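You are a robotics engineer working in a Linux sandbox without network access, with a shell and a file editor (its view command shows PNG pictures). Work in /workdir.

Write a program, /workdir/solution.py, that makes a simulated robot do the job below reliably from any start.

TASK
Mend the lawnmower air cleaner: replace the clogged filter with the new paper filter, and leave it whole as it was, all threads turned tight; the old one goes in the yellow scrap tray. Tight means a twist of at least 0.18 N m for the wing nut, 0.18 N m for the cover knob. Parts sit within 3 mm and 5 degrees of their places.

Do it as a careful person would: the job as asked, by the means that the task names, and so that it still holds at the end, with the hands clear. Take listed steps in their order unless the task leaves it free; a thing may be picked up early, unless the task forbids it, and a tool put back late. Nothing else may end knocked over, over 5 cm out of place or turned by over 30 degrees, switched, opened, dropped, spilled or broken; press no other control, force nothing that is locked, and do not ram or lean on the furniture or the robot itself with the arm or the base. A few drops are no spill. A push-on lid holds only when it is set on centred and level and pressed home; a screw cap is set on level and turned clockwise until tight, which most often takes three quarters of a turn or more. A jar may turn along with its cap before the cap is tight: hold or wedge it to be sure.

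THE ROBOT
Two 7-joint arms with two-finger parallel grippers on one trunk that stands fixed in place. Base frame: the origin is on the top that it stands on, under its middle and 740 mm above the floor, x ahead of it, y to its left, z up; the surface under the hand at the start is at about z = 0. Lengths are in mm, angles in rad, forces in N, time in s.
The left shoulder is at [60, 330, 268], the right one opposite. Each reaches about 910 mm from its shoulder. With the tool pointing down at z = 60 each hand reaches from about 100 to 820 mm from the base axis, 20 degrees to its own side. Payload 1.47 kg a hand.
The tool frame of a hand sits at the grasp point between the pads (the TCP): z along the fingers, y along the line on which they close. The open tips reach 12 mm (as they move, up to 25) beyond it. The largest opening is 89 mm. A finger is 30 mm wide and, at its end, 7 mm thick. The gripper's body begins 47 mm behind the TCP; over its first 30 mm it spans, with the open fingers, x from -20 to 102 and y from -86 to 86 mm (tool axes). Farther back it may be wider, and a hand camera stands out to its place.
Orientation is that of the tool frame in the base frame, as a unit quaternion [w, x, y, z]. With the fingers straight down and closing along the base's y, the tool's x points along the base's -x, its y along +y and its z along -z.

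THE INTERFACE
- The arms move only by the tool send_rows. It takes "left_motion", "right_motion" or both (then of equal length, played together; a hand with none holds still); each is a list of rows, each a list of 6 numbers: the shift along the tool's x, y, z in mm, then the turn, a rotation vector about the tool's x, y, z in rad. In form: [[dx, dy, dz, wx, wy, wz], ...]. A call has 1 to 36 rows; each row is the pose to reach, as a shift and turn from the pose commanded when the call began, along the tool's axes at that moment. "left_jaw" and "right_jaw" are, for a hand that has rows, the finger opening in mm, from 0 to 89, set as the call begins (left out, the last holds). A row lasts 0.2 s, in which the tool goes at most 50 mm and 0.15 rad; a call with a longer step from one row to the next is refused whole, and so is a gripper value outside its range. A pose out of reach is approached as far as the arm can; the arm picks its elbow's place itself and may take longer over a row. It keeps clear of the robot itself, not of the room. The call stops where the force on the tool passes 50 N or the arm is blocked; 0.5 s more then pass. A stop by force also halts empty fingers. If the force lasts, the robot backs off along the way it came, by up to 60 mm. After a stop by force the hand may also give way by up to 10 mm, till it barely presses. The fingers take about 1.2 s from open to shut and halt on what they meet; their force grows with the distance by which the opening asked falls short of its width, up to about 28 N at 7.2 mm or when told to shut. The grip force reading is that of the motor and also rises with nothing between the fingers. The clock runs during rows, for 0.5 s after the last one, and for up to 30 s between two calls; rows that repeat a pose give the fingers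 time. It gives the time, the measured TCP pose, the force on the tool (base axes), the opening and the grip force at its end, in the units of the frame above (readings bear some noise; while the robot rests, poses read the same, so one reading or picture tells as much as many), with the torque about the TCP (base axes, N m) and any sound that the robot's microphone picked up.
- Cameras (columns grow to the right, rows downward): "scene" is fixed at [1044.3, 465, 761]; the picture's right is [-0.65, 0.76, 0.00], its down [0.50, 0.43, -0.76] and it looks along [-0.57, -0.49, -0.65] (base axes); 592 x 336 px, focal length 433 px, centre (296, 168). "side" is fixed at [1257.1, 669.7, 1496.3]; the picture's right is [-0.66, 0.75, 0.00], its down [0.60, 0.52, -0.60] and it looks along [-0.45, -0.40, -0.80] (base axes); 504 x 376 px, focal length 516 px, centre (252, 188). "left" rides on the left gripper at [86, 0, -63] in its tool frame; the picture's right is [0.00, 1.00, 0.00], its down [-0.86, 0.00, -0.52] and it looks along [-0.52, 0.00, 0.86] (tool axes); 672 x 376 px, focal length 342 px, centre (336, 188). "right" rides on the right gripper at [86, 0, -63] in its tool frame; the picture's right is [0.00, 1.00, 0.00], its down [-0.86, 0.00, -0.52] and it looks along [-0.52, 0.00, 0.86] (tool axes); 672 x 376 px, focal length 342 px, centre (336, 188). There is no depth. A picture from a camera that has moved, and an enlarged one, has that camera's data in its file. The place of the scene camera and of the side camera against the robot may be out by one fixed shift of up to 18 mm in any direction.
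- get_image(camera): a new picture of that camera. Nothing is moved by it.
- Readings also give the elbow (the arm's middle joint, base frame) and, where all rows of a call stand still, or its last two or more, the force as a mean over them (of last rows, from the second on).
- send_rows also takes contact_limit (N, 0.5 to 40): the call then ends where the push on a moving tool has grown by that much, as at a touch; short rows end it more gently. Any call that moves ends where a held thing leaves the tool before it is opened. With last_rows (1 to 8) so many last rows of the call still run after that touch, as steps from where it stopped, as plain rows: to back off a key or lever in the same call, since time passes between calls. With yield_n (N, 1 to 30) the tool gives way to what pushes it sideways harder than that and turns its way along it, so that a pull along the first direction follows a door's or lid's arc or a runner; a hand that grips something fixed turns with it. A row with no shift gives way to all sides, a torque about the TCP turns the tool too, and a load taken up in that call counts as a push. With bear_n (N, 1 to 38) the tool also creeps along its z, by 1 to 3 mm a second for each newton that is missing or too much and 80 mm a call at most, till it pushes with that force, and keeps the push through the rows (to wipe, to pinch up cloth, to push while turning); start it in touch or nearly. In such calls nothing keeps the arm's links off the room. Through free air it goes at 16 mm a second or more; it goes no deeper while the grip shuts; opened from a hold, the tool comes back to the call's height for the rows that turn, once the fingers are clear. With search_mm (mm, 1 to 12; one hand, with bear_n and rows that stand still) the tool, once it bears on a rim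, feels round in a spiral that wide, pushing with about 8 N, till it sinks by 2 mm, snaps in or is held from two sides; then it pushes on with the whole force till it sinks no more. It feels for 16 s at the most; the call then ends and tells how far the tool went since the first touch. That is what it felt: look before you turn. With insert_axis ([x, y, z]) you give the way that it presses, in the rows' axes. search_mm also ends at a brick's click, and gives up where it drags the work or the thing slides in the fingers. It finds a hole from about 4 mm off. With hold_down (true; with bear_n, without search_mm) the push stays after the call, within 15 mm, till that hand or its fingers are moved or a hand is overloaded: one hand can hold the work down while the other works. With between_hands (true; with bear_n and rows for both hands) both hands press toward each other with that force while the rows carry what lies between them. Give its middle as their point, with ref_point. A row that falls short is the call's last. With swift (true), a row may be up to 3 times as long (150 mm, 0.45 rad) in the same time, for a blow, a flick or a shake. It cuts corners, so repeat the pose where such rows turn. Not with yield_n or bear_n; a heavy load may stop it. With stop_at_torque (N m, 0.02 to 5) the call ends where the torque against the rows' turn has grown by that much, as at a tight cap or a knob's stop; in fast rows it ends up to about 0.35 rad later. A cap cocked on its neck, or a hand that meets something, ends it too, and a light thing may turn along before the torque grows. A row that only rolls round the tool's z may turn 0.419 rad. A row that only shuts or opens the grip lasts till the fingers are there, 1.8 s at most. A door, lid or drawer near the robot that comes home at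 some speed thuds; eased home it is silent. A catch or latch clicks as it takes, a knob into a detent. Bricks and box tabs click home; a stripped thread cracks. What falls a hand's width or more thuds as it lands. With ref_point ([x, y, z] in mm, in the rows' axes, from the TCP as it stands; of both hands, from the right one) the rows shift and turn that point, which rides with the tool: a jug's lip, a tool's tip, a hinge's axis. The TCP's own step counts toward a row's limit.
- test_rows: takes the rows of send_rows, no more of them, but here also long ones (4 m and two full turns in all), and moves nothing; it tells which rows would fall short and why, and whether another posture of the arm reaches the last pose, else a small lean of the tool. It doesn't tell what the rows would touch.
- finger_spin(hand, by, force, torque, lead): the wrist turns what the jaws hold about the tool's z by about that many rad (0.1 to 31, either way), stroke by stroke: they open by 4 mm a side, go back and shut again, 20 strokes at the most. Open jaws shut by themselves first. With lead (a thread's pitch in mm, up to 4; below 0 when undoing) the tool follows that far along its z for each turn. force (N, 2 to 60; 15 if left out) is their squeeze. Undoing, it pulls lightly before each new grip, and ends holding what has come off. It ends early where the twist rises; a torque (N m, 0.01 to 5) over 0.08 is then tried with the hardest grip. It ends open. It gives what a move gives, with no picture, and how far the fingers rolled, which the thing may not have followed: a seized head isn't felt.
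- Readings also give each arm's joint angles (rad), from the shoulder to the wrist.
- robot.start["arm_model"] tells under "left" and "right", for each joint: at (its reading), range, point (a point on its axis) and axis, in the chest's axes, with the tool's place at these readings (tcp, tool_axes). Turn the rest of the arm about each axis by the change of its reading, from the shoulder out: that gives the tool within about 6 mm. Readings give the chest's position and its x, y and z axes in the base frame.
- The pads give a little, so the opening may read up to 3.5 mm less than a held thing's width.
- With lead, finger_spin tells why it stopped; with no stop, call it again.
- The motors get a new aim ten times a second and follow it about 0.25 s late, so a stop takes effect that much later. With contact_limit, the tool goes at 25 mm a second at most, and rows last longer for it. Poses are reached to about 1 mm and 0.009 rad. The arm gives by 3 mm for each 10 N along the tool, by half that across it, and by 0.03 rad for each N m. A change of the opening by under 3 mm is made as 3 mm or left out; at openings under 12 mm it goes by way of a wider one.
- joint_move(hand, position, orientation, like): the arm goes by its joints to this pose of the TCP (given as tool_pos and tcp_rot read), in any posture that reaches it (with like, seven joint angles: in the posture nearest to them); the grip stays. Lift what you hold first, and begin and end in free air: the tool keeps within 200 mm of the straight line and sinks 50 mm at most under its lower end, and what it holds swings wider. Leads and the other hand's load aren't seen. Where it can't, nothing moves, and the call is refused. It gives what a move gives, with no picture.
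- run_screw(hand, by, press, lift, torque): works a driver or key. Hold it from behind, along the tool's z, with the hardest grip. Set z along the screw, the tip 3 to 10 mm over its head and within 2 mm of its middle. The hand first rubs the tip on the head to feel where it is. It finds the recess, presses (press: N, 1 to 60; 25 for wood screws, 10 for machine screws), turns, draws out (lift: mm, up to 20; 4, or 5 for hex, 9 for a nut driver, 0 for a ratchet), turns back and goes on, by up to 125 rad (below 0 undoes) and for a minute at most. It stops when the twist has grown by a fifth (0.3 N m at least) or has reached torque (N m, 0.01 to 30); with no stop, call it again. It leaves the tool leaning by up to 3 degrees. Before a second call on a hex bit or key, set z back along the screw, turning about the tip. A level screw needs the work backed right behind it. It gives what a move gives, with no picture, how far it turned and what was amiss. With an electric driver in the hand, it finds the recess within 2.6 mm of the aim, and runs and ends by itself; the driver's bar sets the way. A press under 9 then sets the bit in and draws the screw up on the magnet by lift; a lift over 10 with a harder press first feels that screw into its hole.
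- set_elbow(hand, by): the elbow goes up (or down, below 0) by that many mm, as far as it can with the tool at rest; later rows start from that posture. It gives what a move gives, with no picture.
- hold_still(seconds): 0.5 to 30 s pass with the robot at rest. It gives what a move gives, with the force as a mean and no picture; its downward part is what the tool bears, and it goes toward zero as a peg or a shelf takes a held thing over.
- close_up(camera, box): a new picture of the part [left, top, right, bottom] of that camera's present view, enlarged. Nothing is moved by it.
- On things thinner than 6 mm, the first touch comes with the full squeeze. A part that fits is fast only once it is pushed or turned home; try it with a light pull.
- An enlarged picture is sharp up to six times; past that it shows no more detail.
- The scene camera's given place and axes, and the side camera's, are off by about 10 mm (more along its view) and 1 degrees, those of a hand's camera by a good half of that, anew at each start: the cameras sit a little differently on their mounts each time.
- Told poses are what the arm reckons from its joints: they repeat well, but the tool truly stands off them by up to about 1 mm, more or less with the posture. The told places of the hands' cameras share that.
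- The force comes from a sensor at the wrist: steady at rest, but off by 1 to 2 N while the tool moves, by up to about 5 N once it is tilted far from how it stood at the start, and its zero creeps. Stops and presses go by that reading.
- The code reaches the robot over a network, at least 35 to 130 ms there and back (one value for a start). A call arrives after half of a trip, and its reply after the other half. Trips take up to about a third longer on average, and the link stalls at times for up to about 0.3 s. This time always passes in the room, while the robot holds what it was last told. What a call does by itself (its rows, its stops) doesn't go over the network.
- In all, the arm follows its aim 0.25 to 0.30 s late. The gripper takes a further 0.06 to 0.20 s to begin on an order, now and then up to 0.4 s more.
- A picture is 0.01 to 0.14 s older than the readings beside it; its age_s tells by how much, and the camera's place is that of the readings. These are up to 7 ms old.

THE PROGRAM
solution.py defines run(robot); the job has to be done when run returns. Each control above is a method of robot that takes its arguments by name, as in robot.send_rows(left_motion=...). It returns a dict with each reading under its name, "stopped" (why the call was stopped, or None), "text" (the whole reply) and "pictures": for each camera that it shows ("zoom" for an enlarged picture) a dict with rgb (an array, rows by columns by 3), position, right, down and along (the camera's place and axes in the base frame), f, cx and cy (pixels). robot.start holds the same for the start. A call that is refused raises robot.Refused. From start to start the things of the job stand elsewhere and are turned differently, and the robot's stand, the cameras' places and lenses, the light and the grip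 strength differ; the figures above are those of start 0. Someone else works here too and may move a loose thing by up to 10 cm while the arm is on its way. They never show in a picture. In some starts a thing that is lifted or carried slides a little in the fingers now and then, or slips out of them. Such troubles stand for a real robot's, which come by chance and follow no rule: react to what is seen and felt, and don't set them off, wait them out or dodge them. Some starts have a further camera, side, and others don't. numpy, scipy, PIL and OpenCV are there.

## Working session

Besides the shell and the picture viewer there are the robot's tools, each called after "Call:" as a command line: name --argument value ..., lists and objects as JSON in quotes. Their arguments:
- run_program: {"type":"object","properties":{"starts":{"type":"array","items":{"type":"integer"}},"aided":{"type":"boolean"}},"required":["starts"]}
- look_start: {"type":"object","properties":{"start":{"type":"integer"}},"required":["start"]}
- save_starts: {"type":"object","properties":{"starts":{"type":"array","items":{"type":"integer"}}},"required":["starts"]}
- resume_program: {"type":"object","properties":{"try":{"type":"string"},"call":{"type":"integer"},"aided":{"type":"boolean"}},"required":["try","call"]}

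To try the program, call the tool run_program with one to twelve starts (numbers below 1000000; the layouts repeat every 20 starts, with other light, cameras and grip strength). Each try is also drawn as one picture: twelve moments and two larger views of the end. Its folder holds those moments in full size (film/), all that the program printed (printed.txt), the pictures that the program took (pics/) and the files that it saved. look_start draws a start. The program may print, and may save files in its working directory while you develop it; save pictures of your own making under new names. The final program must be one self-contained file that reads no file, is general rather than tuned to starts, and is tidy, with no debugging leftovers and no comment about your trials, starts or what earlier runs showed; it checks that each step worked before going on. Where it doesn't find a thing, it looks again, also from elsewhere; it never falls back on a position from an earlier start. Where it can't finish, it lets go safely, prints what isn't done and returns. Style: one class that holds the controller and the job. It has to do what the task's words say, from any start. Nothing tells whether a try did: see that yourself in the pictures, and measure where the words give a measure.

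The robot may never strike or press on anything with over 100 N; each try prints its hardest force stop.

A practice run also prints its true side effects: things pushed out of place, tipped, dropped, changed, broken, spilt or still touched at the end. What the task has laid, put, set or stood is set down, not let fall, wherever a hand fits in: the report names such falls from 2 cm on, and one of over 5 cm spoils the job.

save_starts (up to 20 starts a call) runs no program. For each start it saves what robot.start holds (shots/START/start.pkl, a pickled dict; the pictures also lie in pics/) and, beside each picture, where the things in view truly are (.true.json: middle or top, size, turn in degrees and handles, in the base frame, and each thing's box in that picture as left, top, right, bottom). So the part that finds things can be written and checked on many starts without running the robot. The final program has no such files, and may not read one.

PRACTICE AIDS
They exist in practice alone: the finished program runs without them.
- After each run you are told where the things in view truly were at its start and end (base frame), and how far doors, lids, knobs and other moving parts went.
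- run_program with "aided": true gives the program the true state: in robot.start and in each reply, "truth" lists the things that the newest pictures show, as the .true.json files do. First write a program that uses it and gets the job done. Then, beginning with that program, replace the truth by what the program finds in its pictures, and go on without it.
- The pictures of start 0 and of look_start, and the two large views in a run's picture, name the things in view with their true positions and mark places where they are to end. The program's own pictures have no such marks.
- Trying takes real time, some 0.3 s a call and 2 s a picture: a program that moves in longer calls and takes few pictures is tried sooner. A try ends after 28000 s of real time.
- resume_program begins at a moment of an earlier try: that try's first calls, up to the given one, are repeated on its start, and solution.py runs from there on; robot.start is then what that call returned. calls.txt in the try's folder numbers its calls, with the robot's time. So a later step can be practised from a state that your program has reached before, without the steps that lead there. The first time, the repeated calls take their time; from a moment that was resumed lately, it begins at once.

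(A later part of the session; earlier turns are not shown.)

```bash
cd /workdir && sed -n 420,850p job2.py
```

```text
    def view(self, picture, hand):
        """A picture with its camera, maps from -1 to 1 of each colour, and what of the robot is in the way."""
        rgb = cv2.GaussianBlur(picture["rgb"].astype(np.float32), (0, 0), 0.9)
        r, g, b = np.log(rgb + 4).transpose(2, 0, 1)
        rg, gb, light = r - g, g - b, (r + g + b) / 3
        brown = (rg > 0.1) & (gb > 0.1) & (abs(rg - gb) < 0.35) & (light > 3)
        tint, cast, level = [np.median(m[brown]) for m in (r - b, gb - rg, light)] if brown.any() else (0.55, 0.0, 4.3)
        warm = (r - b) / tint
        around = cv2.medianBlur(np.clip(warm[::8, ::8] * 100, 45, 130).astype(np.uint8), 15) / 100
        maps = dict(red=(rg - gb - 0.3) / 0.15, yellow=(gb - rg - 0.6) / 0.25, green=(0.22 * tint - rg) / 0.12,
                    grey=np.minimum((0.62 - warm / cv2.resize(around, rgb.shape[1::-1])) / 0.3, (0.22 + cast + rg - gb) / 0.12),
                    black=(-1.9 - np.log(np.maximum(warm * np.exp(light - level), 0.02))) / 0.8,
                    white=np.minimum((0.6 - abs(warm)) / 0.2, (light - level - 0.1) / 0.25))
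        maps["wood"] = -np.maximum.reduce([(0.55 - warm) / 0.2, maps["yellow"], maps["red"], maps["green"]])
        p, R = self.tool(hand)
        gap = self.state[hand + "_gripper_width"] / 2
        own = [p + np.vstack([block((-13, 13), (s * (gap - 2), s * (gap + 11)), [28 - 13 * (gap / 44.5) ** 3]),
                              block((-20, 20), (s * (gap - 2), s * (gap + 30)), [-35])]) @ R.T for s in (-1, 1)]
        for arm in HANDS:
            joints = [at(self.shoulder[arm], 0), self.shoulder[arm], np.array(self.state[arm + "_elbow"])]
            own += [np.vstack([lathe((45, -30), (r, 0), (45, 30))[::2] + q for q in np.linspace(a, b, 6)])
                    for r, a, b in zip((65, 85), joints, joints[1:])]
        return dict(hand=hand, rgb=rgb, position=np.array(picture["position"], float), f=picture["f"], own=own + MAST,
                    centre=np.array([picture["cx"], picture["cy"]]) - 0.5,
                    axes=np.array([picture[k] for k in ("right", "down", "along")], float),
                    maps={colour: np.clip(m, -1, 1).astype(np.float32) for colour, m in maps.items()})

    def look(self):
        return self.view(self.order("get_image", camera=self.hand)["pictures"][self.hand], self.hand)

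    def project(self, view, points, mount=None):
        """Pixels and depths of points."""
        mount = self.mount[view["hand"]] if mount is None else mount
        q = ((points - view["position"]) @ view["axes"].T - mount[:3]) @ cv2.Rodrigues(mount[3:])[0]
        return view["centre"] + view["f"] * q[..., :2] / np.maximum(q[..., 2:], 1), q[..., 2]

    def paint(self, canvas, pixels, value):
        if len(pixels) > 2:
            hull = cv2.convexHull(np.round(np.clip(pixels, -8000, 8000) * 16).astype(np.int32))
            cv2.fillConvexPoly(canvas, hull, value, shift=4)

    def masked(self, view, *but):
        """The view with the robot and all known things masked out, but for the things named."""
        hidden = list(view["own"])
        for name, pose in self.places.items():
            if name == "carburettor" and name not in but:
                body = [lathe((44, 60), (44, 78)), lathe((6, 78), (6, STUD_TOP)), block((-80, 80), (-24, 24), (12, 66))]
                hidden += [points @ turn(pose[2]).T + at(pose, 0) for points in body]
                hidden += [points for part in self.stack for points in self.solids(part, pose + (0, 0, 0, 0, PARTS[part]["seat"]))]
            elif name not in (*but, "tray", *self.unsure):
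                hidden += self.solids(name, pose)
        if self.held and view["hand"] == self.hand:
            (p, R), (foot, axes), part = self.tool(self.hand), self.grip, PARTS[self.held]
            hull = lathe((part["radius"] + 3, -6), (part["radius"] + 3, part["height"]))
            hidden.append(p + (foot + hull @ axes.T) @ R.T)
        seen = np.ones(view["rgb"].shape[:2], np.uint8)
        for points in hidden:
            pixels, depth = self.project(view, points)
            self.paint(seen, pixels[depth > 20], 0)
        return dict(view, seen=seen, maps={colour: m * seen for colour, m in view["maps"].items()})

    def frame(self, name, pose):
        """The foot and the axes of a thing that rests at this pose."""
        R, points = turn(pose[2], pose[3]), CORNERS[name]
        if name == "nut" and abs(pose[3]) == PI / 2:  # it rolls onto one wing or the other
            R = R @ turn(0.37 * np.sign(pose[3]))
        return at(pose[:2] - R[:2, 2] * points[:, 2].max() / 2, pose[4] - (points @ R[2]).min()), R

    def solids(self, name, pose):
        foot, R = self.frame(name, pose)
        return [foot + points @ R.T for _, points in SHAPES[name][1]]

    def pieces(self, name, pose):
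        """(colour, amount of it, points) for each piece of a thing and of what shows with it on the stud."""
        group = {name: pose[4]}
        if name == "carburettor":
            shown = self.stack[self.stack.index("cover"):] if "cover" in self.stack else self.stack[:1]
            group.update({part: PARTS[part]["seat"] for part in shown}, stud=78)
        elif pose[4] > 60:
            group.update(stud=78)
        return [(SHAPES[part][0], value, points) for part, floor in group.items()
                for (value, _), points in zip(SHAPES[part][1], self.solids(part, [*pose[:4], floor]))]

    def likeness(self, view, colour, pieces):
        """How well a colour fills the pieces' outline and ends at it, from -1 to 1."""
        shown = []
        for own, value, points in sorted(pieces, key=lambda piece: -np.linalg.norm(piece[2].mean(axis=0) - view["position"])):
            pixels, depth = self.project(view, points)
            shown.append((value * (own == colour), pixels[depth > 20]))
        corners = np.concatenate([pixels for value, pixels in shown if value])
        if len(corners) < 3:
            return 0.0
        size = np.array(view["seen"].shape[::-1])
        low, high = np.maximum(corners.min(axis=0), -size / 2), np.minimum(corners.max(axis=0), 1.5 * size)
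        if (np.minimum(high, size) <= np.maximum(low, 0)).any():
            return 0.0
        zoom = 72 / (high - low).max()
        origin = (low + high) / 2 - 47.5 / zoom
        mask = np.zeros((192, 192), np.uint8)
        for value, pixels in shown:
            self.paint(mask, (pixels - origin) * 2 * zoom + 0.5, int(255 * value))
        mask = cv2.resize(mask, (96, 96), interpolation=cv2.INTER_AREA) / np.float32(255)
        blur = cv2.GaussianBlur(mask, (0, 0), 3.5)
        patch = cv2.warpAffine(view["maps"][colour], zoom * np.column_stack([np.eye(2), -origin]), (96, 96))
        inner, outer = mask * (1.04 - blur), (1 - mask) * blur
        return float((inner * patch).sum() / (inner.sum() + 1) - (outer * patch).sum() / (outer.sum() + 1)) / 2

    def round(self, name, pose):
        return name in PARTS and name != "nut" and abs(np.sin(pose[3])) < 0.1

    def match(self, views, name, seeds, tries):
        """The (likeness, pose) pairs reached from the most promising seeds, best first."""
        colours = [SHAPES[name][0]] + ["red"] * (name == "carburettor" and bool(self.stack))

        def cost(pose):
            pieces = self.pieces(name, pose)
            return -sum(self.likeness(view, colour, pieces) for view in views for colour in colours) / len(colours)

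        results = []
        for seed in sorted(seeds, key=cost)[:tries]:
            n = 2 if self.round(name, seed) else 3
            steps = np.diag([SIZES[name] / 14, SIZES[name] / 14, 0.15, 0, 0])[:n]
            best = minimize(lambda x: cost(seed + x @ steps), np.zeros(n), method="Nelder-Mead",
                            options=dict(initial_simplex=np.eye(n + 1, n, -1), xatol=0.03, fatol=1, maxfev=120))
            results.append((-best.fun, seed + best.x @ steps))
        return sorted(results, key=lambda result: -result[0])

    def edges(self, view, name, pose, reach):
        """Points of the visible outlines, their normals in the picture, the best edge near each and its strength."""
        seen = cv2.erode(view["seen"], np.ones((7, 7)), borderValue=0)
        marks = []
        for _, _, points in sorted(self.pieces(name, pose), key=lambda piece: np.linalg.norm(piece[2].mean(axis=0) - view["position"])):
            pixels = np.clip(self.project(view, points)[0], -2000, 2000)
            ring = cv2.convexHull(pixels.astype(np.float32), returnPoints=False)[:, 0]
            ring = np.append(ring, ring[0])
            sides = np.diff(pixels[ring], axis=0)
            run = np.append(0, np.cumsum(np.linalg.norm(sides, axis=1) + 1e-6))
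            t = np.arange(0.5, run[-1], np.clip(run[-1] / 60, 2, 8))
            spots = np.column_stack([np.interp(t, run, c) for c in points[ring].T])
            normals = (sides / np.diff(run)[:, None])[np.searchsorted(run, t) - 1] @ [[0, 1], [-1, 0]]
            on = self.project(view, spots)[0]
            u, v = np.clip(np.round(on), 0, np.array(seen.shape[::-1]) - 1).astype(int).T
            marks.append(np.hstack([spots, normals, on])[seen[v, u] > 0])
            self.paint(seen, pixels, 0)
        spots, normals, on = np.split(np.concatenate(marks), [3, 5], axis=1)
        if not len(spots):
            return spots, normals, on, np.zeros(0)
        offsets = np.arange(-reach - 1, reach + 1.1, 0.25)
        lines = cv2.remap(view["rgb"], (on[:, None] + offsets[:, None] * normals[:, None]).astype(np.float32), None, cv2.INTER_CUBIC)
        step = np.linalg.norm(lines[:, 6:] - lines[:, :-6], axis=2)
        contrast = step / (step + 0.12 * np.linalg.norm(lines.mean(axis=1), axis=1)[:, None] + 4)
        crest = (step[:, 1:-1] >= step[:, 2:]) & (step[:, 1:-1] >= step[:, :-2])
        strength = crest * contrast[:, 1:-1] ** 2 * np.exp(-(offsets[4:-4] / reach) ** 2)
        return spots, normals, on + offsets[4:-4][strength.argmax(axis=1), None] * normals, strength.max(axis=1)

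    def refine(self, views, name, pose, slack=10.0, calibrate=False):
        """Fit outlines to the pictures' edges, and the camera's mount too if asked: (how well, pose)."""
        hand = views[0]["hand"]
        scale = np.array([slack, slack, 1e-3 if self.round(name, pose) else 0.5, 5, 5, 12, 0.008, 0.008, 0.008])[:9 if calibrate else 3]
        for reach in (9, 9, 7, 5, 4, 3, 2, 2) if calibrate else (5, 3, 2):
            marks = []
            for view in views:
                own = pose
                if reach > 5:
                    own = self.match([view], name, [pose + [*shift, 0, 0] for shift in block((-8, 0, 8), (-8, 0, 8), [0])], 1)[0][1]
                spots, *rest = self.edges(view, name, own, reach)
                marks.append((view, (spots - at(own, 0)) @ turn(own[2] - pose[2]), *rest))

            def misses(x):
                R, shift, mount = turn(x[2]), at(pose[:2] + x[:2], 0), x[3:] if calibrate else None
                return np.concatenate([((self.project(view, spots @ R.T + shift, mount)[0] - pixels) * normals).sum(axis=1)
                                       for view, spots, normals, pixels, _ in marks])

            weights = np.concatenate([mark[-1] for mark in marks])
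            x = np.append(np.zeros(3), self.mount[hand])[:len(scale)]
            for spread in (reach, reach / 2, reach / 3):
                miss = misses(x)
                slopes = np.column_stack([(misses(x + 0.01 * step) - miss) * 100 for step in np.diag(scale)])
                pull = slopes.T * weights / (1 + (miss / spread) ** 2) ** 2
                x = x - scale * np.linalg.solve(pull @ slopes + 3 * np.eye(len(x)), pull @ miss + 3 * x / scale)
            quality = (weights / (1 + misses(x) ** 2)).sum() / (len(weights) + 10)
            pose = pose + [*x[:3], 0, 0]
            if calibrate:
                self.mount[hand] = x[3:]
        return quality, pose

    def pinpoint(self, views, name, pose):
        starts = [pose + [x, y, a, 0, 0] for x, y in ((0, 0), (2.5, 0), (-2.5, 0), (0, 2.5), (0, -2.5))
                  for a in ((-0.3, 0, 0.3) if name == "nut" else [0])]
        return max((self.refine(views, name, start) for start in starts), key=lambda result: result[0])

    def from_above(self, view, image, z, grid):
        """What an image of the view shows at the points of a grid at height z."""
        pixels, depth = self.project(view, np.concatenate([grid, 0 * grid[..., :1] + z], axis=-1))
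        pixels[depth < 20] = -9
        return cv2.remap(image, pixels.astype(np.float32), None, cv2.INTER_LINEAR)

    def blobs(self, views, name):
        """Places on the bench that show a patch of the thing's colour and size."""
        cell = max(2.5, SIZES[name] / 16)
        grid = np.stack(np.meshgrid(np.arange(-150, 1000, cell), np.arange(-800, 800, cell), indexing="ij"), axis=-1)
        z = 10 if name == "carburettor" else 0.65 * CORNERS[name][:, 2].max()
        found = sum(np.maximum(0, self.from_above(view, view["maps"][SHAPES[name][0]], z, grid)) for view in views)
        spread = SIZES[name] / 4 / cell
        patches = cv2.GaussianBlur(found, (0, 0), spread) - cv2.GaussianBlur(found, (0, 0), 2.5 * spread)
        peaks = (patches == cv2.dilate(patches, np.ones((9, 9)))) & (patches > 0.01)
        if name != "leaflet":
            peaks &= self.wall_gap(grid) > -10
        return grid[peaks][np.argsort(-patches[peaks])]

    def seeds(self, name, spot):
        """Groups of like poses to try for a thing near a spot."""
        spots = spot + [(0, 0), (1, 0), (-1, 0), (0, 1), (0, -1)] * np.array(SIZES[name] / 5)
        floors, groups = np.zeros(5), []
        for below, half, height in (("carburettor", (95, 70), 9.6), ("tray", (70, 50), 4)):
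            if name in PARTS and below in self.places:
                pose = self.places[below]
                floors += height * (abs((spots - pose[:2]) @ turn(pose[2])[:2, :2]) < half).all(axis=1)
        for tip in [0] + PARTS[name]["tips"] if name in self.unsure else [self.places[name][3] if name in self.places else 0]:
            headings = np.arange(6).reshape(1, 6) * PI / 6
            if tip % PI:
                headings = np.arange(12).reshape(4, 3) * PI / 6
            elif name == "leaflet":
                headings = np.arctan2(spot[1], spot[0] - 200) + headings - 2.9
            elif name in PARTS and name != "nut":
                headings = [[0]]
            groups += [[np.array([*xy, heading, tip, floor]) for xy in spots for heading in group] for group in headings for floor in np.unique(floors)]
        return groups

    def fits(self, views, name, groups, tries=1):
        """(likeness, edge fit, pose) of the best matches from groups of seeds. What was there all along counts against them."""
        matches = [found for seeds in groups for found in self.match(views, name, seeds, tries)]
        results = []
        for likeness, pose in sorted(matches, key=lambda found: -found[0])[:4 * len(views)]:
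            before = [self.likeness(view, SHAPES[name][0], self.pieces(name, pose)) for view in self.first_views if name in PARTS]
            before = max(0, np.median([value for value in before if value] or [0]))
            results.append((likeness / len(views) - 2 * before, *self.pinpoint(views, name, pose)))
        self.note(name, results)
        return results

    def best(self, results):
        """The best of such fits, as (score, pose)."""
        return max(((likeness + 2 * edges, pose) for likeness, edges, pose in results), key=lambda result: result[0], default=(0, None))

    def detect(self, view, name):
        """The pose of a known thing in a view, or None: first where it was last seen, then anywhere."""
        views, last = [self.masked(view, name)], self.places[name]
        least = {"nut": (0.08, 0.22), "tray": (0.2, 0.08)}.get(name, (0.2, 0.17))
        headings = np.arange(6) * PI / 6 if name == "nut" and not last[3] else [0]
        there = [[last + [x, y, a, 0, 0] for x, y, _ in block((-0.1, 0, 0.1), (-0.1, 0, 0.1), [0]) * SIZES[name] for a in headings]]
        anywhere = [seeds for spot in self.blobs(views, name)[:8] for seeds in self.seeds(name, spot)]
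        for groups in (there, anywhere):
            results = [fit for fit in self.fits(views, name, groups, 2) if fit[0] > least[0] and fit[1] > least[1]]
            if results:
                return self.best(results)[1]
        return None

    def shows_hole(self, views, pose):
        """Whether the knob's upper face has a dark spot in its middle."""
        grid, depths = pose[:2] + np.mgrid[-12:12.1:0.5, -12:12.1:0.5].T, []
        for view in views:
            light = np.log(self.from_above(view, view["rgb"][..., 1].copy(), pose[4] + 18.5, grid) + 4)
            spot = cv2.GaussianBlur(light, (0, 0), 2)
            depths.append((cv2.morphologyEx(spot, cv2.MORPH_CLOSE, np.ones((17, 17))) - spot)[18:31, 18:31].max())
        self.note("hole", np.round(depths, 2))
        return np.median(depths) > 0.45

    def note(self, *what):
        pass

    def on_stud(self, name):
        """Look whether a part is on the stud: its pose there, or None."""
        views = [self.view_carburettor(roll) for roll in ((-0.8, 0.8) if name == "nut" else [0.0])]
        views = [self.masked(view, name, "carburettor") for view in views]
        seat = np.array([*self.places["carburettor"][:2], 0, 0, PARTS[name]["seat"]])
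        if name == "nut":
            found = [self.refine(views, name, seat + (0, 0, heading, 0, height), 1)
                     for heading in np.arange(12) * PI / 12 for height in (0, 7)]
        else:
            poses = [seat + (0, 0, 0, 0, height) for height in range(0, 45, 4)]
            found = [(self.likeness(views[0], SHAPES[name][0], self.pieces(name, pose)), pose) for pose in poses]
        score, pose = max(found, key=lambda result: result[0])
        self.note(name, [(-1, score, pose)])
        return pose if score > {"knob": 0.12, "nut": 0.21}.get(name, 0.28) else None

    def tour(self, near):
        """Yields views of the bench from one place after another, beginning above this one."""
        stops = []
        for hand in [self.hand] if self.held else HANDS:
            shoulder = self.shoulder[hand][:2]
            out = near[:2] - shoulder
            spots = [shoulder + out * np.clip(1, 300 / np.linalg.norm(out), 560 / np.linalg.norm(out))]
            spots += [shoulder + r * turn(a)[:2, 0] for r in (330, 560) for a in (-0.9, 0, 0.9)]
            stops += [(np.linalg.norm(spot - near[:2]) + 250 * (hand != self.hand), hand, at(spot, 320), roll)
                      for k, spot in enumerate(spots) for roll in ((1.6, -1.6) if k else (1.6, 0, -1.6))]
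        for _, hand, p, roll in sorted(stops, key=lambda stop: stop[0]):
            R = self.axes(hand, p, roll)
            if self.strain(hand, p[None], R[None], 89)[0] < 3 and self.wall_gap(p) > 130 and abs(p[1]) < 600:
                self.use(hand)
                self.mind_wrist()
                if self.reaches(p, R, 0):
                    self.hop(p, R, None if self.held else 89)
                    yield self.look()

    def find(self, name):
        """Look from elsewhere for a thing that isn't where it was."""
        for view in self.tour(self.places[name]):
            if self.locate(name, view) is not None:
                return
        raise RuntimeError(f"the {name} is nowhere to be seen")

    def locate(self, name, view=None):
        """Look for a thing from where the hand is, and note its pose."""
        pose = self.detect(view or self.look(), name)
        if pose is not None:
            self.places[name] = pose
        return pose

    def doubt(self, name):
        self.unsure.setdefault(name, self.aim[self.hand][0])

    def sightings(self, views, name, checked):
        """The (score, pose) of what looks like a lost part in each of these views, but for spots already checked."""
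        found = []
        for view in (self.masked(view, name) for view in views):
            spots = [spot for spot in self.blobs([view], name) if np.linalg.norm(spot - self.unsure[name][:2]) < 450
                     and all(np.linalg.norm(spot - other) > 25 for other in checked)]
            found += [self.best(self.fits([view], name, self.seeds(name, spot))) for spot in spots[:5]]
        return found

    def look_around(self, name):
        """Views of a loose part from three sides that are open, as close as there is room."""
        target = at(self.places[name], self.places[name][4] + PARTS[name]["height"] / 2)
        self.use(min(HANDS, key=lambda hand: abs(self.radius(hand, target) - 420) + 200 * (hand != self.hand)))
        heading, slope, z = block(np.arange(24) * PI / 12, (0.3, 0.6, 0.95), (120, 160, 210, 270)).T
        R = np.array([turn(h) @ DOWN for h in heading])
        rays = slope[:, None] * R[..., 0] + UP
        P = target + rays * (z + 63 - target[2])[:, None] - R @ (86, 0, -63)
        cost = self.strain(self.hand, P, R, 89) + z / 100 + 2 * abs(slope - 0.6) + 5 * (z < target[2] + 100)
        sight = [self.gaps(target + rise * rays, R, np.zeros((1, 4)), self.columns(name))[1][:, 0] for rise in range(12, 160, 7)]
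        cost += np.clip(14 - np.min(sight, axis=0), 0, 25) * 0.8
        views = []
        for _ in range(3):
            option = self.first_in_reach([(cost[i], P[i], R[i]) for i in np.argsort(cost)], 0)
            if option:
                self.hop(*option[1:], 89)
                views.append(self.look())
                cost += 1.5 * (1 + R[..., 0] @ option[2][:, 0]) ** 2 + 3 * (R[..., 0] @ option[2][:, 0] > 0.9)
        return views

    def make_out(self, views, name, rough):
        """The pose of a part near a rough one, from close views; None if it isn't there."""
        views = [self.masked(view, name) for view in views]
        spots = [rough[:2]] + [spot for spot in self.blobs(views, name) if 8 < np.linalg.norm(spot - rough[:2]) < 40][:1]
        score, pose = self.best(self.fits(views, name, [seeds for spot in spots for seeds in self.seeds(name, spot)]))
        if score < 0.46:
            return None
        if name == "knob" and pose[3] == 0:
            pose[3] = PI * self.shows_hole(views, pose)
        elif name == "knob" and rough[3] and np.cos((pose - rough)[2]) < 0:  # on its side, its two faces look alike
            pose[2] += PI
        return pose

    def examine(self, name):
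        """Find a part that may have fallen, on the stud or anywhere else, and tell how it lies."""
        checked = []
        if name in self.places:
            sightings = [(1.0, self.places.pop(name))]
        else:
            self.stack = [part for part in self.stack if part != name]
            first = self.look()
            self.use(self.main)
            if self.on_stud(name) is not None:
                self.stack.append(name)
                del self.unsure[name]
                return
            sightings = self.sightings([first], name, checked)
        tour = self.tour(self.unsure[name])
        for bar in 0.3 + 0.55 * 0.85 ** np.arange(24):
            score, rough = max(sightings, key=lambda sighting: sighting[0], default=(0, None))
            if score < bar:
                sightings += self.sightings(itertools.islice(tour, 1), name, checked)
                continue
            self.places[name] = rough
            views = self.look_around(name)
            pose = self.make_out(views, name, rough) if views else None
            if pose is not None:
                self.places[name] = pose
                del self.unsure[name]
                return
            del self.places[name]
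            checked.append(rough[:2])
            sightings = [other for other in sightings + self.sightings(views, name, checked) if np.linalg.norm((other[1] - rough)[:2]) > 25]
        raise RuntimeError(f"the {name} is nowhere to be seen")

    def look_at_stud(self, z, roll, aside):
        """Take a picture from height z beside the stud, on whichever side has more room."""
        hand, p = self.hand, at(self.places["carburettor"], z)
        R = self.axes(hand, p, roll)
        P = p - 12 * R[:, 0] + np.outer((aside, -aside), R[:, 1])
        self.hop(P[np.argmin(self.strain(hand, P, np.array([R, R]), 89) + abs(self.radius(hand, P) - 420) / 100)], R)
        return self.look()

    def view_carburettor(self, roll=0.0):
        """Look at the carburettor from close by, past whatever is held, and note where its stud is."""
        hand = self.hand
        height, aside = (self.grip[0][2], PARTS[self.held]["radius"] + 35) if self.held else (35, 0)
        for trial in range(5):
            self.use(hand)
            view = self.look_at_stud(STUD_TOP + 25 + height, 1.0 - np.sign(roll) if trial % 2 else roll, aside)
            last, pose = self.places["carburettor"], self.detect(view, "carburettor")
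            if pose is None:
                if trial % 2:
                    self.find("carburettor")
                continue
            moved = np.linalg.norm((pose - last)[:2])
            self.places["carburettor"] = pose if moved > 1.2 else np.append(0.7 * last[:2] + 0.3 * pose[:2], pose[2:])
            if moved < 15:
                return view
        raise RuntimeError("the carburettor could not be located")

    def survey(self):
        """Find the things, choose the hand that works on the stud, and calibrate the hands' cameras."""
        views = [self.view(self.robot.start["pictures"][hand], hand) for hand in HANDS]
        for x, y, roll in ((270, 250, 1.9), (420, 200, 0.8), (250, 200, -0.8)):
            for self.hand, side in zip(HANDS, (1, -1)):
                p = np.array([x, side * y, 430.0])
                self.travel([p], self.axes(self.hand, p, -side * roll), 89)
            views += [self.view(self.order("get_image", camera=hand)["pictures"][hand], hand) for hand in HANDS]
            if self.place_all(views):
```

```bash
cd /workdir && sed -n 850,1268p job2.py
```

```text
            if self.place_all(views):
                break
        for name in ("carburettor", "tray", "new filter"):
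            if name not in self.places:
                raise RuntimeError(f"the {name} is nowhere to be seen")

        def awkwardness(hand):
            stud, part, tray = (self.tilt_for(hand, p) for p in (at(self.places["carburettor"], 290), at(self.places["new filter"], 100),
                                                                 self.tray_spot(hand) + 160 * UP))
            crowded = self.radius(OTHER[hand], self.places["carburettor"]) < 265
            return (1000 * (stud != 0) + 700 * crowded + 300 * (part != 0) + (300 if tray is None else 200 * tray)
                    + 0.3 * abs(self.radius(hand, self.places["carburettor"]) - 420))

        self.main = min(HANDS, key=awkwardness)
        self.hand = other = OTHER[self.main]
        self.use(self.main)
        close = self.calibrate()
        self.refine([self.masked(view, "carburettor") for view in views if view["hand"] == other],
                    "carburettor", self.places["carburettor"], 0.001, calibrate=True)
        self.place_all(views, ("leaflet", "tray", "new filter"))
        self.first_views = [self.masked(view) for view in views + close]
        self.wood = sum(self.from_above(view, view["maps"]["wood"], 0, BENCH) for view in self.first_views)

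    def place_all(self, views, names=("leaflet", "carburettor", "tray", "new filter")):
        """Place things roughly from several wide views; returns whether all were seen."""
        for name in names:
            masked = [self.masked(view, name) for view in views]
            seeds = [seed for spot in self.blobs(masked, name)[:6] for seed in self.seeds(name, spot)[0]]
            matches = self.match(masked, name, seeds, 5)
            self.note(name, [(m[0], 0, m[1]) for m in matches[:1]])
            if matches and matches[0][0] > (0.25 if name in PARTS else 0.4):
                self.places[name] = matches[0][1]
                if name == "leaflet":
                    self.place_wall([self.masked(view) for view in views])
        return all(name in self.places for name in names)

    def place_wall(self, views):
        """The wall is behind the leaflet, on the straight line at which the bench ends."""
        pose, lines = self.places["leaflet"], []
        along, behind = np.meshgrid(np.arange(-800, 800, 10.0), np.arange(110, 210, 2.0))
        clear = [cv2.erode(view["seen"], np.ones((19, 19))) for view in views]
        for R in map(turn, pose[2] + np.arange(-0.26, 0.26, 0.01)):
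            grid, darkening = pose[:2] + np.stack([along, behind], axis=-1) @ R[:2, :2].T, 0
            for view, seen in zip(views, clear):
                light = np.log(self.from_above(view, view["rgb"], 0, grid)[..., 1] + 4)
                valid = cv2.erode(self.from_above(view, seen, 0, grid), np.ones((9, 3)))[2:-2]
                darkening = darkening + (np.clip(light[:-4] - light[4:] - 0.15, 0, 0.5) * valid).sum(axis=1)
            lines.append((darkening.max(), R[:2, 1], pose[:2] @ R[:2, 1] + behind[2 + darkening.argmax(), 0]))
        self.wall = max(lines, key=lambda line: line[0])[1:]
        self.note("wall", self.wall)

    def calibrate(self):
        """View the carburettor from four sides and solve for its stud and the camera's mount together."""
        for _ in range(3):
            views = [self.look_at_stud(*place) for place in ((240, 1.8, 0), (235, 0.6, 45), (295, -0.6, 70), (235, -1.8, 30))]
            masked = [self.masked(view, "carburettor") for view in views]
            _, pose = self.refine(masked, "carburettor", self.places["carburettor"], calibrate=True)
            checks = [self.refine([view], "carburettor", pose) for view in masked]
            self.note("calibration", [(0, *check) for check in checks])
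            if all(edges > 0.15 and np.linalg.norm((own - pose)[:2]) < 1.5 for edges, own in checks):
                self.places["carburettor"] = pose
                return views
            self.mount[self.hand] = np.zeros(6)
            self.place_all(views[-1:], ["carburettor"])
        raise RuntimeError("the camera could not be calibrated")

    # ---- Handling

    def pinches(self, name, pose, wanted):
        """Yields (cost, position, orientation, width, whether it is the grip wanted, foot, axes) for a part at this pose.

        The hand may lean about the line on which its jaws close, and take the part with the middle or an edge of its pads.
        """
        for end in [pose, pose + (0, 0, PI, 0, 0)] if pose[3] and "filter" in name else [pose]:
            foot, axes = self.frame(name, end)
            for k, (lines, height, width) in enumerate(GRIPS[name]):
                for y, lean in itertools.product(lines @ axes.T, {wanted, -0.55, -0.3, 0, 0.3, 0.6, 0.95}):
                    if abs(y[2]) > 0.5:
                        continue
                    y = y * (1, 1, name != "nut")
                    R = turn(np.arctan2(-y[0], y[1])) @ cv2.Rodrigues(np.arcsin(y[2]) * np.eye(3)[0])[0] @ turn(0, PI + lean)
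                    (x_up, y_up, z_up), (across, _, along) = R[2].round(6), axes[:, 2] @ R
                    neck = name == "cover" and k == 0
                    if z_up > -0.55 or neck and along > 0.01:
                        continue
                    pinch = foot + axes[:, 2] * (64 - 12 * along + 15 * abs(across) if neck else height)
                    tilt = np.arctan2(across, -along)
                    left_over = np.arccos(min(1, np.hypot(across, along)) * np.cos(tilt - np.clip(tilt, -0.62, 1.05)))
                    for edge in [0] if neck else (0, 10, -10):
                        true = k == 0 and not pose[3] and lean == wanted and not edge
                        room = pinch[2] - pose[4] - (CLEAR if true else 1.2) - 15 * abs(x_up) - edge * x_up - abs(y_up) * (width / 2 + 17)
                        depth = min(12 if width < 60 else 20, room / -z_up)
                        if depth > 2:
                            cost = 4 * (not true) + 5 * left_over + 3 * abs(y_up) + 0.15 * abs(edge) + 0.3 * max(0, 8 - depth)
                            yield cost, pinch - R @ (edge, 0, FINGER - depth), R, width, true, foot, axes

    def grasps(self, hand, name, pose, wanted):
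        """(cost, position, orientation, opening, whether it is the grip wanted, foot, axes) for this hand, best first."""
        cost, P, R, widths, *rest = map(np.array, zip(*self.pinches(name, pose, wanted)))
        if name in self.released:
            cost -= 0.3 * (np.einsum("nij,ij->n", R, self.released[name]) > 2.98)
        options = []
        for width in np.unique(widths):
            these = np.flatnonzero(widths == width)
            for opening in {min(89, width + 20), width + 9}:
                total = cost[these] + 0.25 * (width + 20 - opening) + self.strain(hand, P[these], R[these], opening, name)
                options += [(value, P[i], R[i], opening, *(column[i] for column in rest)) for value, i in zip(total, these)]
        return sorted(options, key=lambda option: option[0])

    def first_in_reach(self, options, back):
        """The first of these (cost, position, orientation, ...) that the arm can get to from `back` mm short of it, or None."""
        self.mind_wrist()
        for _ in range(20):
            if not options or options[0][0] > 70:
                break
            p, R = options[0][1:3]
            if self.reaches(p, R, back):
                return options[0]
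            self.missed.append((p, R))
            options = [option for option in options if np.linalg.norm(option[1] - p) > 60 or (option[2] * R).sum() < 2.92]
        self.go_home()
        return None

    def shut(self, name, foot, axes, true=True):
        width, part = self.jaws(0), PARTS[name]
        if abs(width - part["width"]) > 3 if true else width < 8:
            self.doubt(name)
            raise RuntimeError(f"the grip missed the {name}")
        p, R = self.tool(self.hand)
        foot, axes = R.T @ (foot - p), R.T @ axes
        foot[1] = -axes[1, 2] * part["height"] / 2
        self.held, self.grip, self.width, self.true_grip = name, (foot, axes), width, true

    def pick(self, name, wanted, just_examined):
        """Pick up a part that is not screwed on, looking once more just before the hand goes in."""
        hand, on_stud = self.hand, name in self.stack
        for _ in range(6):
            pose = self.on_stud(name) if on_stud else self.places[name]
            if pose is None:
                return self.doubt(name)
            option = self.first_in_reach(self.grasps(hand, name, pose, wanted), 45)
            if option is None:
                raise RuntimeError(f"no way of reaching the {name} was found")
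            _, p, R, opening, true, foot, axes = option
            self.hop(p - 45 * R[:, 2], R, opening)
            self.released[name] = R
            now = pose if on_stud or just_examined and not true else self.locate(name)
            if now is None and not just_examined:
                return self.doubt(name)
            if now is None:
                now, true = pose, False
            turned = 0 if self.round(name, now) else abs(wrap(2 * (now - pose)[2])) / 2
            if np.linalg.norm((now - pose)[[0, 1, 4]]) < 4.5 and turned < 0.12:
                break
        else:
            true = False
        p, foot = p + at(now - pose, 0), foot + at(now - pose, 0)
        self.travel([p - 45 * R[:, 2]])
        self.missed.append((p, R))
        if self.slide(p, 6, 3) and np.linalg.norm(self.aim[hand][0] - p) > (2 if true else 5):
            if not on_stud:
                self.doubt(name)
            raise RuntimeError(f"the fingers touched something on the way to the {name}")
        self.shut(name, foot, axes, true)
        self.lift(on_stud)

    def lift(self, off_stud):
        """Draw the gripped part up: gently until it is known to be free, and straight until it is off the stud."""
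        name, p = self.held, self.aim[self.hand][0]
        if self.slide(p + 10 * UP, 8):
            raise RuntimeError(f"the {name} is stuck")
        self.stack = [part for part in self.stack if part != name]
        self.places.pop(name, None)
        self.missed = []
        if off_stud:
            self.travel([at(p, max(p[2] + 10, STUD_TOP + 16 + np.linalg.norm(self.grip[0])))], step=13)

    def set_down(self, spots):
        """Set the held part down on the best of these (cost, place) pairs, as near upright as the grip allows."""
        name, part, (foot, axes) = self.held, PARTS[self.held], self.grip
        hull = foot + CORNERS[name] @ axes.T
        outline = np.vstack([hull, block((-15, 15), [0], [26 - 13 * (self.width / 89) ** 3])])
        tilt, upright, found = np.arctan2(axes[0, 2], -axes[2, 2]), axes[2, 2] < -0.81, []
        for lean in [tilt] if upright else {np.clip(tilt, -0.62, 1.3), -0.55, -0.4, 0, 0.6, 0.8, 0.95, 1.05, 1.2}:
            for R in (turn(heading, PI + lean) for heading in np.arange(24) * PI / 12):
                reach = at(R @ (foot + axes[:, 2] * part["height"] / 2), (outline @ R[2]).min())
                found += [(spot - reach, R, extra + 8 * np.arccos(min(1, R[2] @ axes[:, 2])), spot) for extra, spot in spots]
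        P, R, extra, places = map(np.array, zip(*found))
        opening = min(89, max(part["opening"], self.width + 14))
        cost = self.strain(self.hand, P, R, opening, name) + extra
        options = [(cost[i], P[i], R[i], places[i]) for i in np.argsort(cost)]
        option = self.first_in_reach(options, 20) if options[0][2][2, 2] > -0.99 else options[0]
        if option is None:
            raise RuntimeError(f"no way of setting the {name} down was found")
        _, p, R, spot = option
        self.hop(p + 20 * UP, R)
        if not self.slide(p - 14 * UP, 3, 1.5) or self.aim[self.hand][0][2] > p[2] + 12:
            self.wood[np.linalg.norm(BENCH - spot[:2], axis=2) < 30] = -1
            raise RuntimeError(f"the {name} found no footing")
        self.jaws(opening)
        self.held, self.released[name] = None, R
        x, y, _ = R @ axes[:, 0 if upright else 2]
        self.places[name] = np.array([*spot[:2], np.arctan2(y, x), PI / 2 * (R[2] @ axes[:, 2] < 0.7), spot[2]])
        self.travel([self.aim[self.hand][0] + 3 * UP - 75 * R[:, 2]], step=25)
        if not upright or name in self.unsure or self.locate(name) is None:
            self.unsure[name] = spot

    def unscrew(self, name):
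        """Turn a threaded part off stroke by stroke, trying after each whether it lifts."""
        part, hand = PARTS[name], self.hand
        pose = self.on_stud(name)
        if pose is None:
            return self.doubt(name)
        stud, start, end = self.places["carburettor"], 2.3, -2.3
        if name == "nut":
            start, end = wrap(2 * (self.azimuth(hand, stud) - pose[2] - PI / 2 - 0.8)) / 2 + 0.8, -PI / 2
        z = part["seat"] + CLEAR + FINGER
        self.travel([at(stud, STUD_TOP + 40)], self.axes(hand, at(stud, z), start), part["opening"])
        unloaded = self.state[hand + "_wrist_force"][2]
        if self.slide(at(stud, z), 6):
            raise RuntimeError(f"the fingers touched something on the way to the {name}")
        for stroke in range(30):
            self.shut(name, at(stud, z - CLEAR - FINGER), self.aim[hand][1] @ DOWN @ turn(PI / 2))
            z += part["pitch"] * (start - end) / (2 * PI)
            poses = self.twist(z, end, 0.38 if stroke else 0.2)
            stop = self.play(poses + [(poses[-1][0] + 2 * UP, poses[-1][1])] * 3)
            if stop:
                raise RuntimeError(stop)
            if self.state[hand + "_mean force"][2] - unloaded > -1.8 and not self.slide(at(stud, z + 9), 5):
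                return self.lift(True)
            start, self.held = -end, None
            self.play([(at(stud, z), self.aim[hand][1])] * 3 + self.twist(z, start), part["opening"])
        raise RuntimeError(f"the {name} does not come off its thread")

    def put_on_stud(self, roll):
        """Lower the held part over the stud, feeling for the hole if it stops early."""
        name, part, hand = self.held, PARTS[self.held], self.hand
        self.view_carburettor(roll)
        if abs(self.state[hand + "_gripper_width"] - part["width"]) > 3:
            raise RuntimeError(f"the {name} has shifted in the fingers")
        R = self.axes(hand, at(self.places["carburettor"], 0), roll)
        seated = at(self.places["carburettor"], part["seat"] + part["rest"]) - R @ self.grip[0]
        above = at(seated, STUD_TOP + 9 + self.grip[0][2])
        self.travel([at(above, self.aim[hand][0][2]), above], R)
        for _ in range(3):
            self.slide(seated - 7 * UP, 4)
            if self.aim[hand][0][2] < seated[2] + 2.5:
                break
            self.play([self.aim[hand]] * 2, bear_n=6, search_mm=5)
            self.aim[hand] = self.tool(hand)
            if self.aim[hand][0][2] < seated[2] + 6.5:
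                break
        self.note("rests", self.aim[hand][0] - seated)
        if not -4 < self.aim[hand][0][2] - seated[2] < 6.5:
            raise RuntimeError(f"the {name} did not go down onto its seat")
        self.stack.append(name)

    def screw(self):
        """Start the held part on its thread, run it down stroke by stroke and tighten it."""
        part, hand = PARTS[self.held], self.hand
        winged = self.held == "nut"
        end, home = PI / 2 if winged else 2.2, part["seat"] + CLEAR + FINGER
        unloaded = self.state[hand + "_ft_torque"][2]
        self.play(self.twist(self.aim[hand][0][2], end, 0.3), bear_n=4)
        if not self.slide(self.aim[hand][0] + 9 * UP, 5, 2):
            raise RuntimeError(f"the {self.stack.pop()} did not catch its thread")
        z = home + 5.5 * part["pitch"]
        for _ in range(30):
            roll = self.roll(hand, *self.aim[hand])
            start = roll - PI * np.floor((roll + 2.4) / PI) if winged else -end
            self.play([self.aim[hand]] * 3 + self.twist(z, start), part["opening"])
            if abs(self.jaws(0) - part["width"]) > 3:
                raise RuntimeError(f"the grip missed the {self.held}")
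            z = max(z - part["pitch"] * (end - start) / (2 * PI), home)
            if not self.play(self.twist(z, end, 0.3), stop_at_torque=0.13):
                continue
            if z > home + 1.5 * part["pitch"]:
                raise RuntimeError(f"the {self.held} binds before it is down")
            while self.roll(hand, *self.aim[hand]) < 2.6:
                if self.play(self.twist(z, self.roll(hand, *self.aim[hand]) + 0.05)):
                    break
                if self.state[hand + "_ft_torque"][2] - unloaded > TIGHT:
                    return self.note("tight", self.state[hand + "_ft_torque"][2])
        raise RuntimeError(f"the {self.held} does not get tight")

    def recover(self):
        """After a mishap: set down what is still held, or else let go and back away."""
        name, hand = self.held, self.hand
        if name and name not in self.stack:
            self.doubt(name)
            self.width = self.jaws(0)
            if self.width > 8:
                if np.linalg.norm(self.aim[hand][0][:2] - self.places["carburettor"][:2]) < 30:
                    self.lift(True)
                return self.set_down(self.free_spots(name, {hand, self.main}))
            self.places.pop(name, None)
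            self.order("hold_still", seconds=4)
        self.held = None
        self.jaws(max(46, min(89, self.state[hand + "_gripper_width"] + 16)))
        p, R = self.aim[hand]
        if p[2] < 215:
            self.play([(p - back * R[:, 2], R) for back in range(10, 70, 10)], contact_limit=10)

    # ---- The job

    def fetch(self, name, hand, tilt=0.0):
        """Get a part upright into this hand with this tilt, by way of the bench and the other hand if need be."""
        for _ in range(10):
            doubtful = sorted(self.unsure)
            for part in doubtful:
                self.examine(part)
            if name in self.stack:
                self.use(self.main)
            else:
                self.use(min(HANDS, key=lambda h: self.grasps(h, name, self.places[name], tilt)[0][0] + 6 * (h != hand) + (h != self.hand)))
            if name in self.stack and "pitch" in PARTS[name]:
                self.unscrew(name)
            else:
                self.pick(name, tilt if self.hand == hand else 0.0, name in doubtful)
            if self.held:
                if self.hand == hand and self.true_grip:
                    return
                self.set_down(self.free_spots(name, {hand, self.hand}))
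        raise RuntimeError(f"the {name} could not be taken properly")

    def remove(self, name):
        self.fetch(name, self.main)
        self.set_down(self.free_spots(name, [self.main]))

    def tray_spot(self, hand):
        """The tray's middle, or a little beside it if that is too near the hand's own shoulder."""
        tray = self.places["tray"]
        shifts = block(np.arange(-32, 33, 4), (-8, -4, 0, 4, 8), [4]) @ turn(tray[2]).T
        spots = at(tray, 0) + shifts
        return spots[np.argmin(np.linalg.norm(shifts, axis=1) + 5 * np.maximum(0, 208 - self.radius(hand, spots)))]

    def scrap(self, name):
        tilts = {hand: self.tilt_for(hand, self.tray_spot(hand) + 160 * UP) for hand in (self.main, OTHER[self.main])}
        hand = next((hand for hand in tilts if tilts[hand] is not None), None)
        if hand is None:
            raise RuntimeError("the tray is out of reach")
        self.fetch(name, hand, tilts[hand])
        p = self.tray_spot(hand) + 140 * UP
        self.hop(p, self.axes(hand, p, 0.0, turn(self.azimuth(hand, p), -tilts[hand]) @ -UP))
        if self.locate("tray") is None:
            self.find("tray")
        self.set_down([(0, self.tray_spot(hand))])
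        if name in self.unsure:
            self.examine(name)
        tray, pose = self.places["tray"], self.places[name]
        if (abs((pose - tray)[:2] @ turn(tray[2])[:2, :2]) > (50, 30)).any():
            raise RuntimeError(f"the {name} is not in the tray")

    def fit(self, name):
        part = PARTS[name]
        if name in self.unsure and name not in self.places:
            self.examine(name)
        if name in self.stack:
            self.remove(name)
        self.fetch(name, self.main)
        self.put_on_stud(-2.2 if "pitch" in part else 0.0)
        if "pitch" in part:
            self.screw()
        self.jaws(part["opening"])
        self.held = None
        self.travel([at(self.aim[self.hand][0], STUD_TOP + 60)])
        if "pitch" not in part:
            pose = self.on_stud(name)
            if pose is None or pose[4] > part["seat"] + 4:
                raise RuntimeError(f"the {name} is not seen on its seat")

    def finish(self):
        if self.held:
            self.recover()
        p = self.aim[self.hand][0]
        self.travel([at(p, max(p[2], 290))], jaw=89)

    def let_go(self):
        """Lower what is held until it bears on something, and leave it there."""
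        p = self.aim[self.hand][0]
        self.slide(at(p, 20), 3)
        self.jaws(PARTS[self.held]["opening"])
        self.held = None
        self.slide(at(p, max(p[2], STUD_TOP + 60)), 10)

    def attempt(self, step, *arguments):
        for trial in range(6):
            try:
                if trial:
                    self.recover()
                return step(*arguments)
            except (RuntimeError, self.robot.Refused) as error:
                trouble = str(error)
                print(f"Trouble: {trouble}.")
        raise RuntimeError(trouble)

    def run(self):
        steps = [("find the things", self.survey)]
        steps += [(f"take off the {name}", self.remove, name) for name in ("knob", "cover", "nut")]
        steps += [("put the old filter in the tray", self.scrap, "old filter")]
        steps += [(f"fit the {name}", self.fit, name) for name in ("new filter", "nut", "cover", "knob")]
        try:
            while steps:
                self.attempt(*steps[0][1:])
                steps.pop(0)
            print("The new filter is fitted, both threads are tight and the old filter is in the tray.")
        except RuntimeError:
            print("Not done: " + ", ".join(step[0] for step in steps) + ".")
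        try:
            self.attempt(self.finish)
        except RuntimeError:
            print("The hand could not be put away.")
            if self.held:
                with contextlib.suppress(RuntimeError, self.robot.Refused):
                    self.let_go()


def run(robot):
    Job(robot).run()
```

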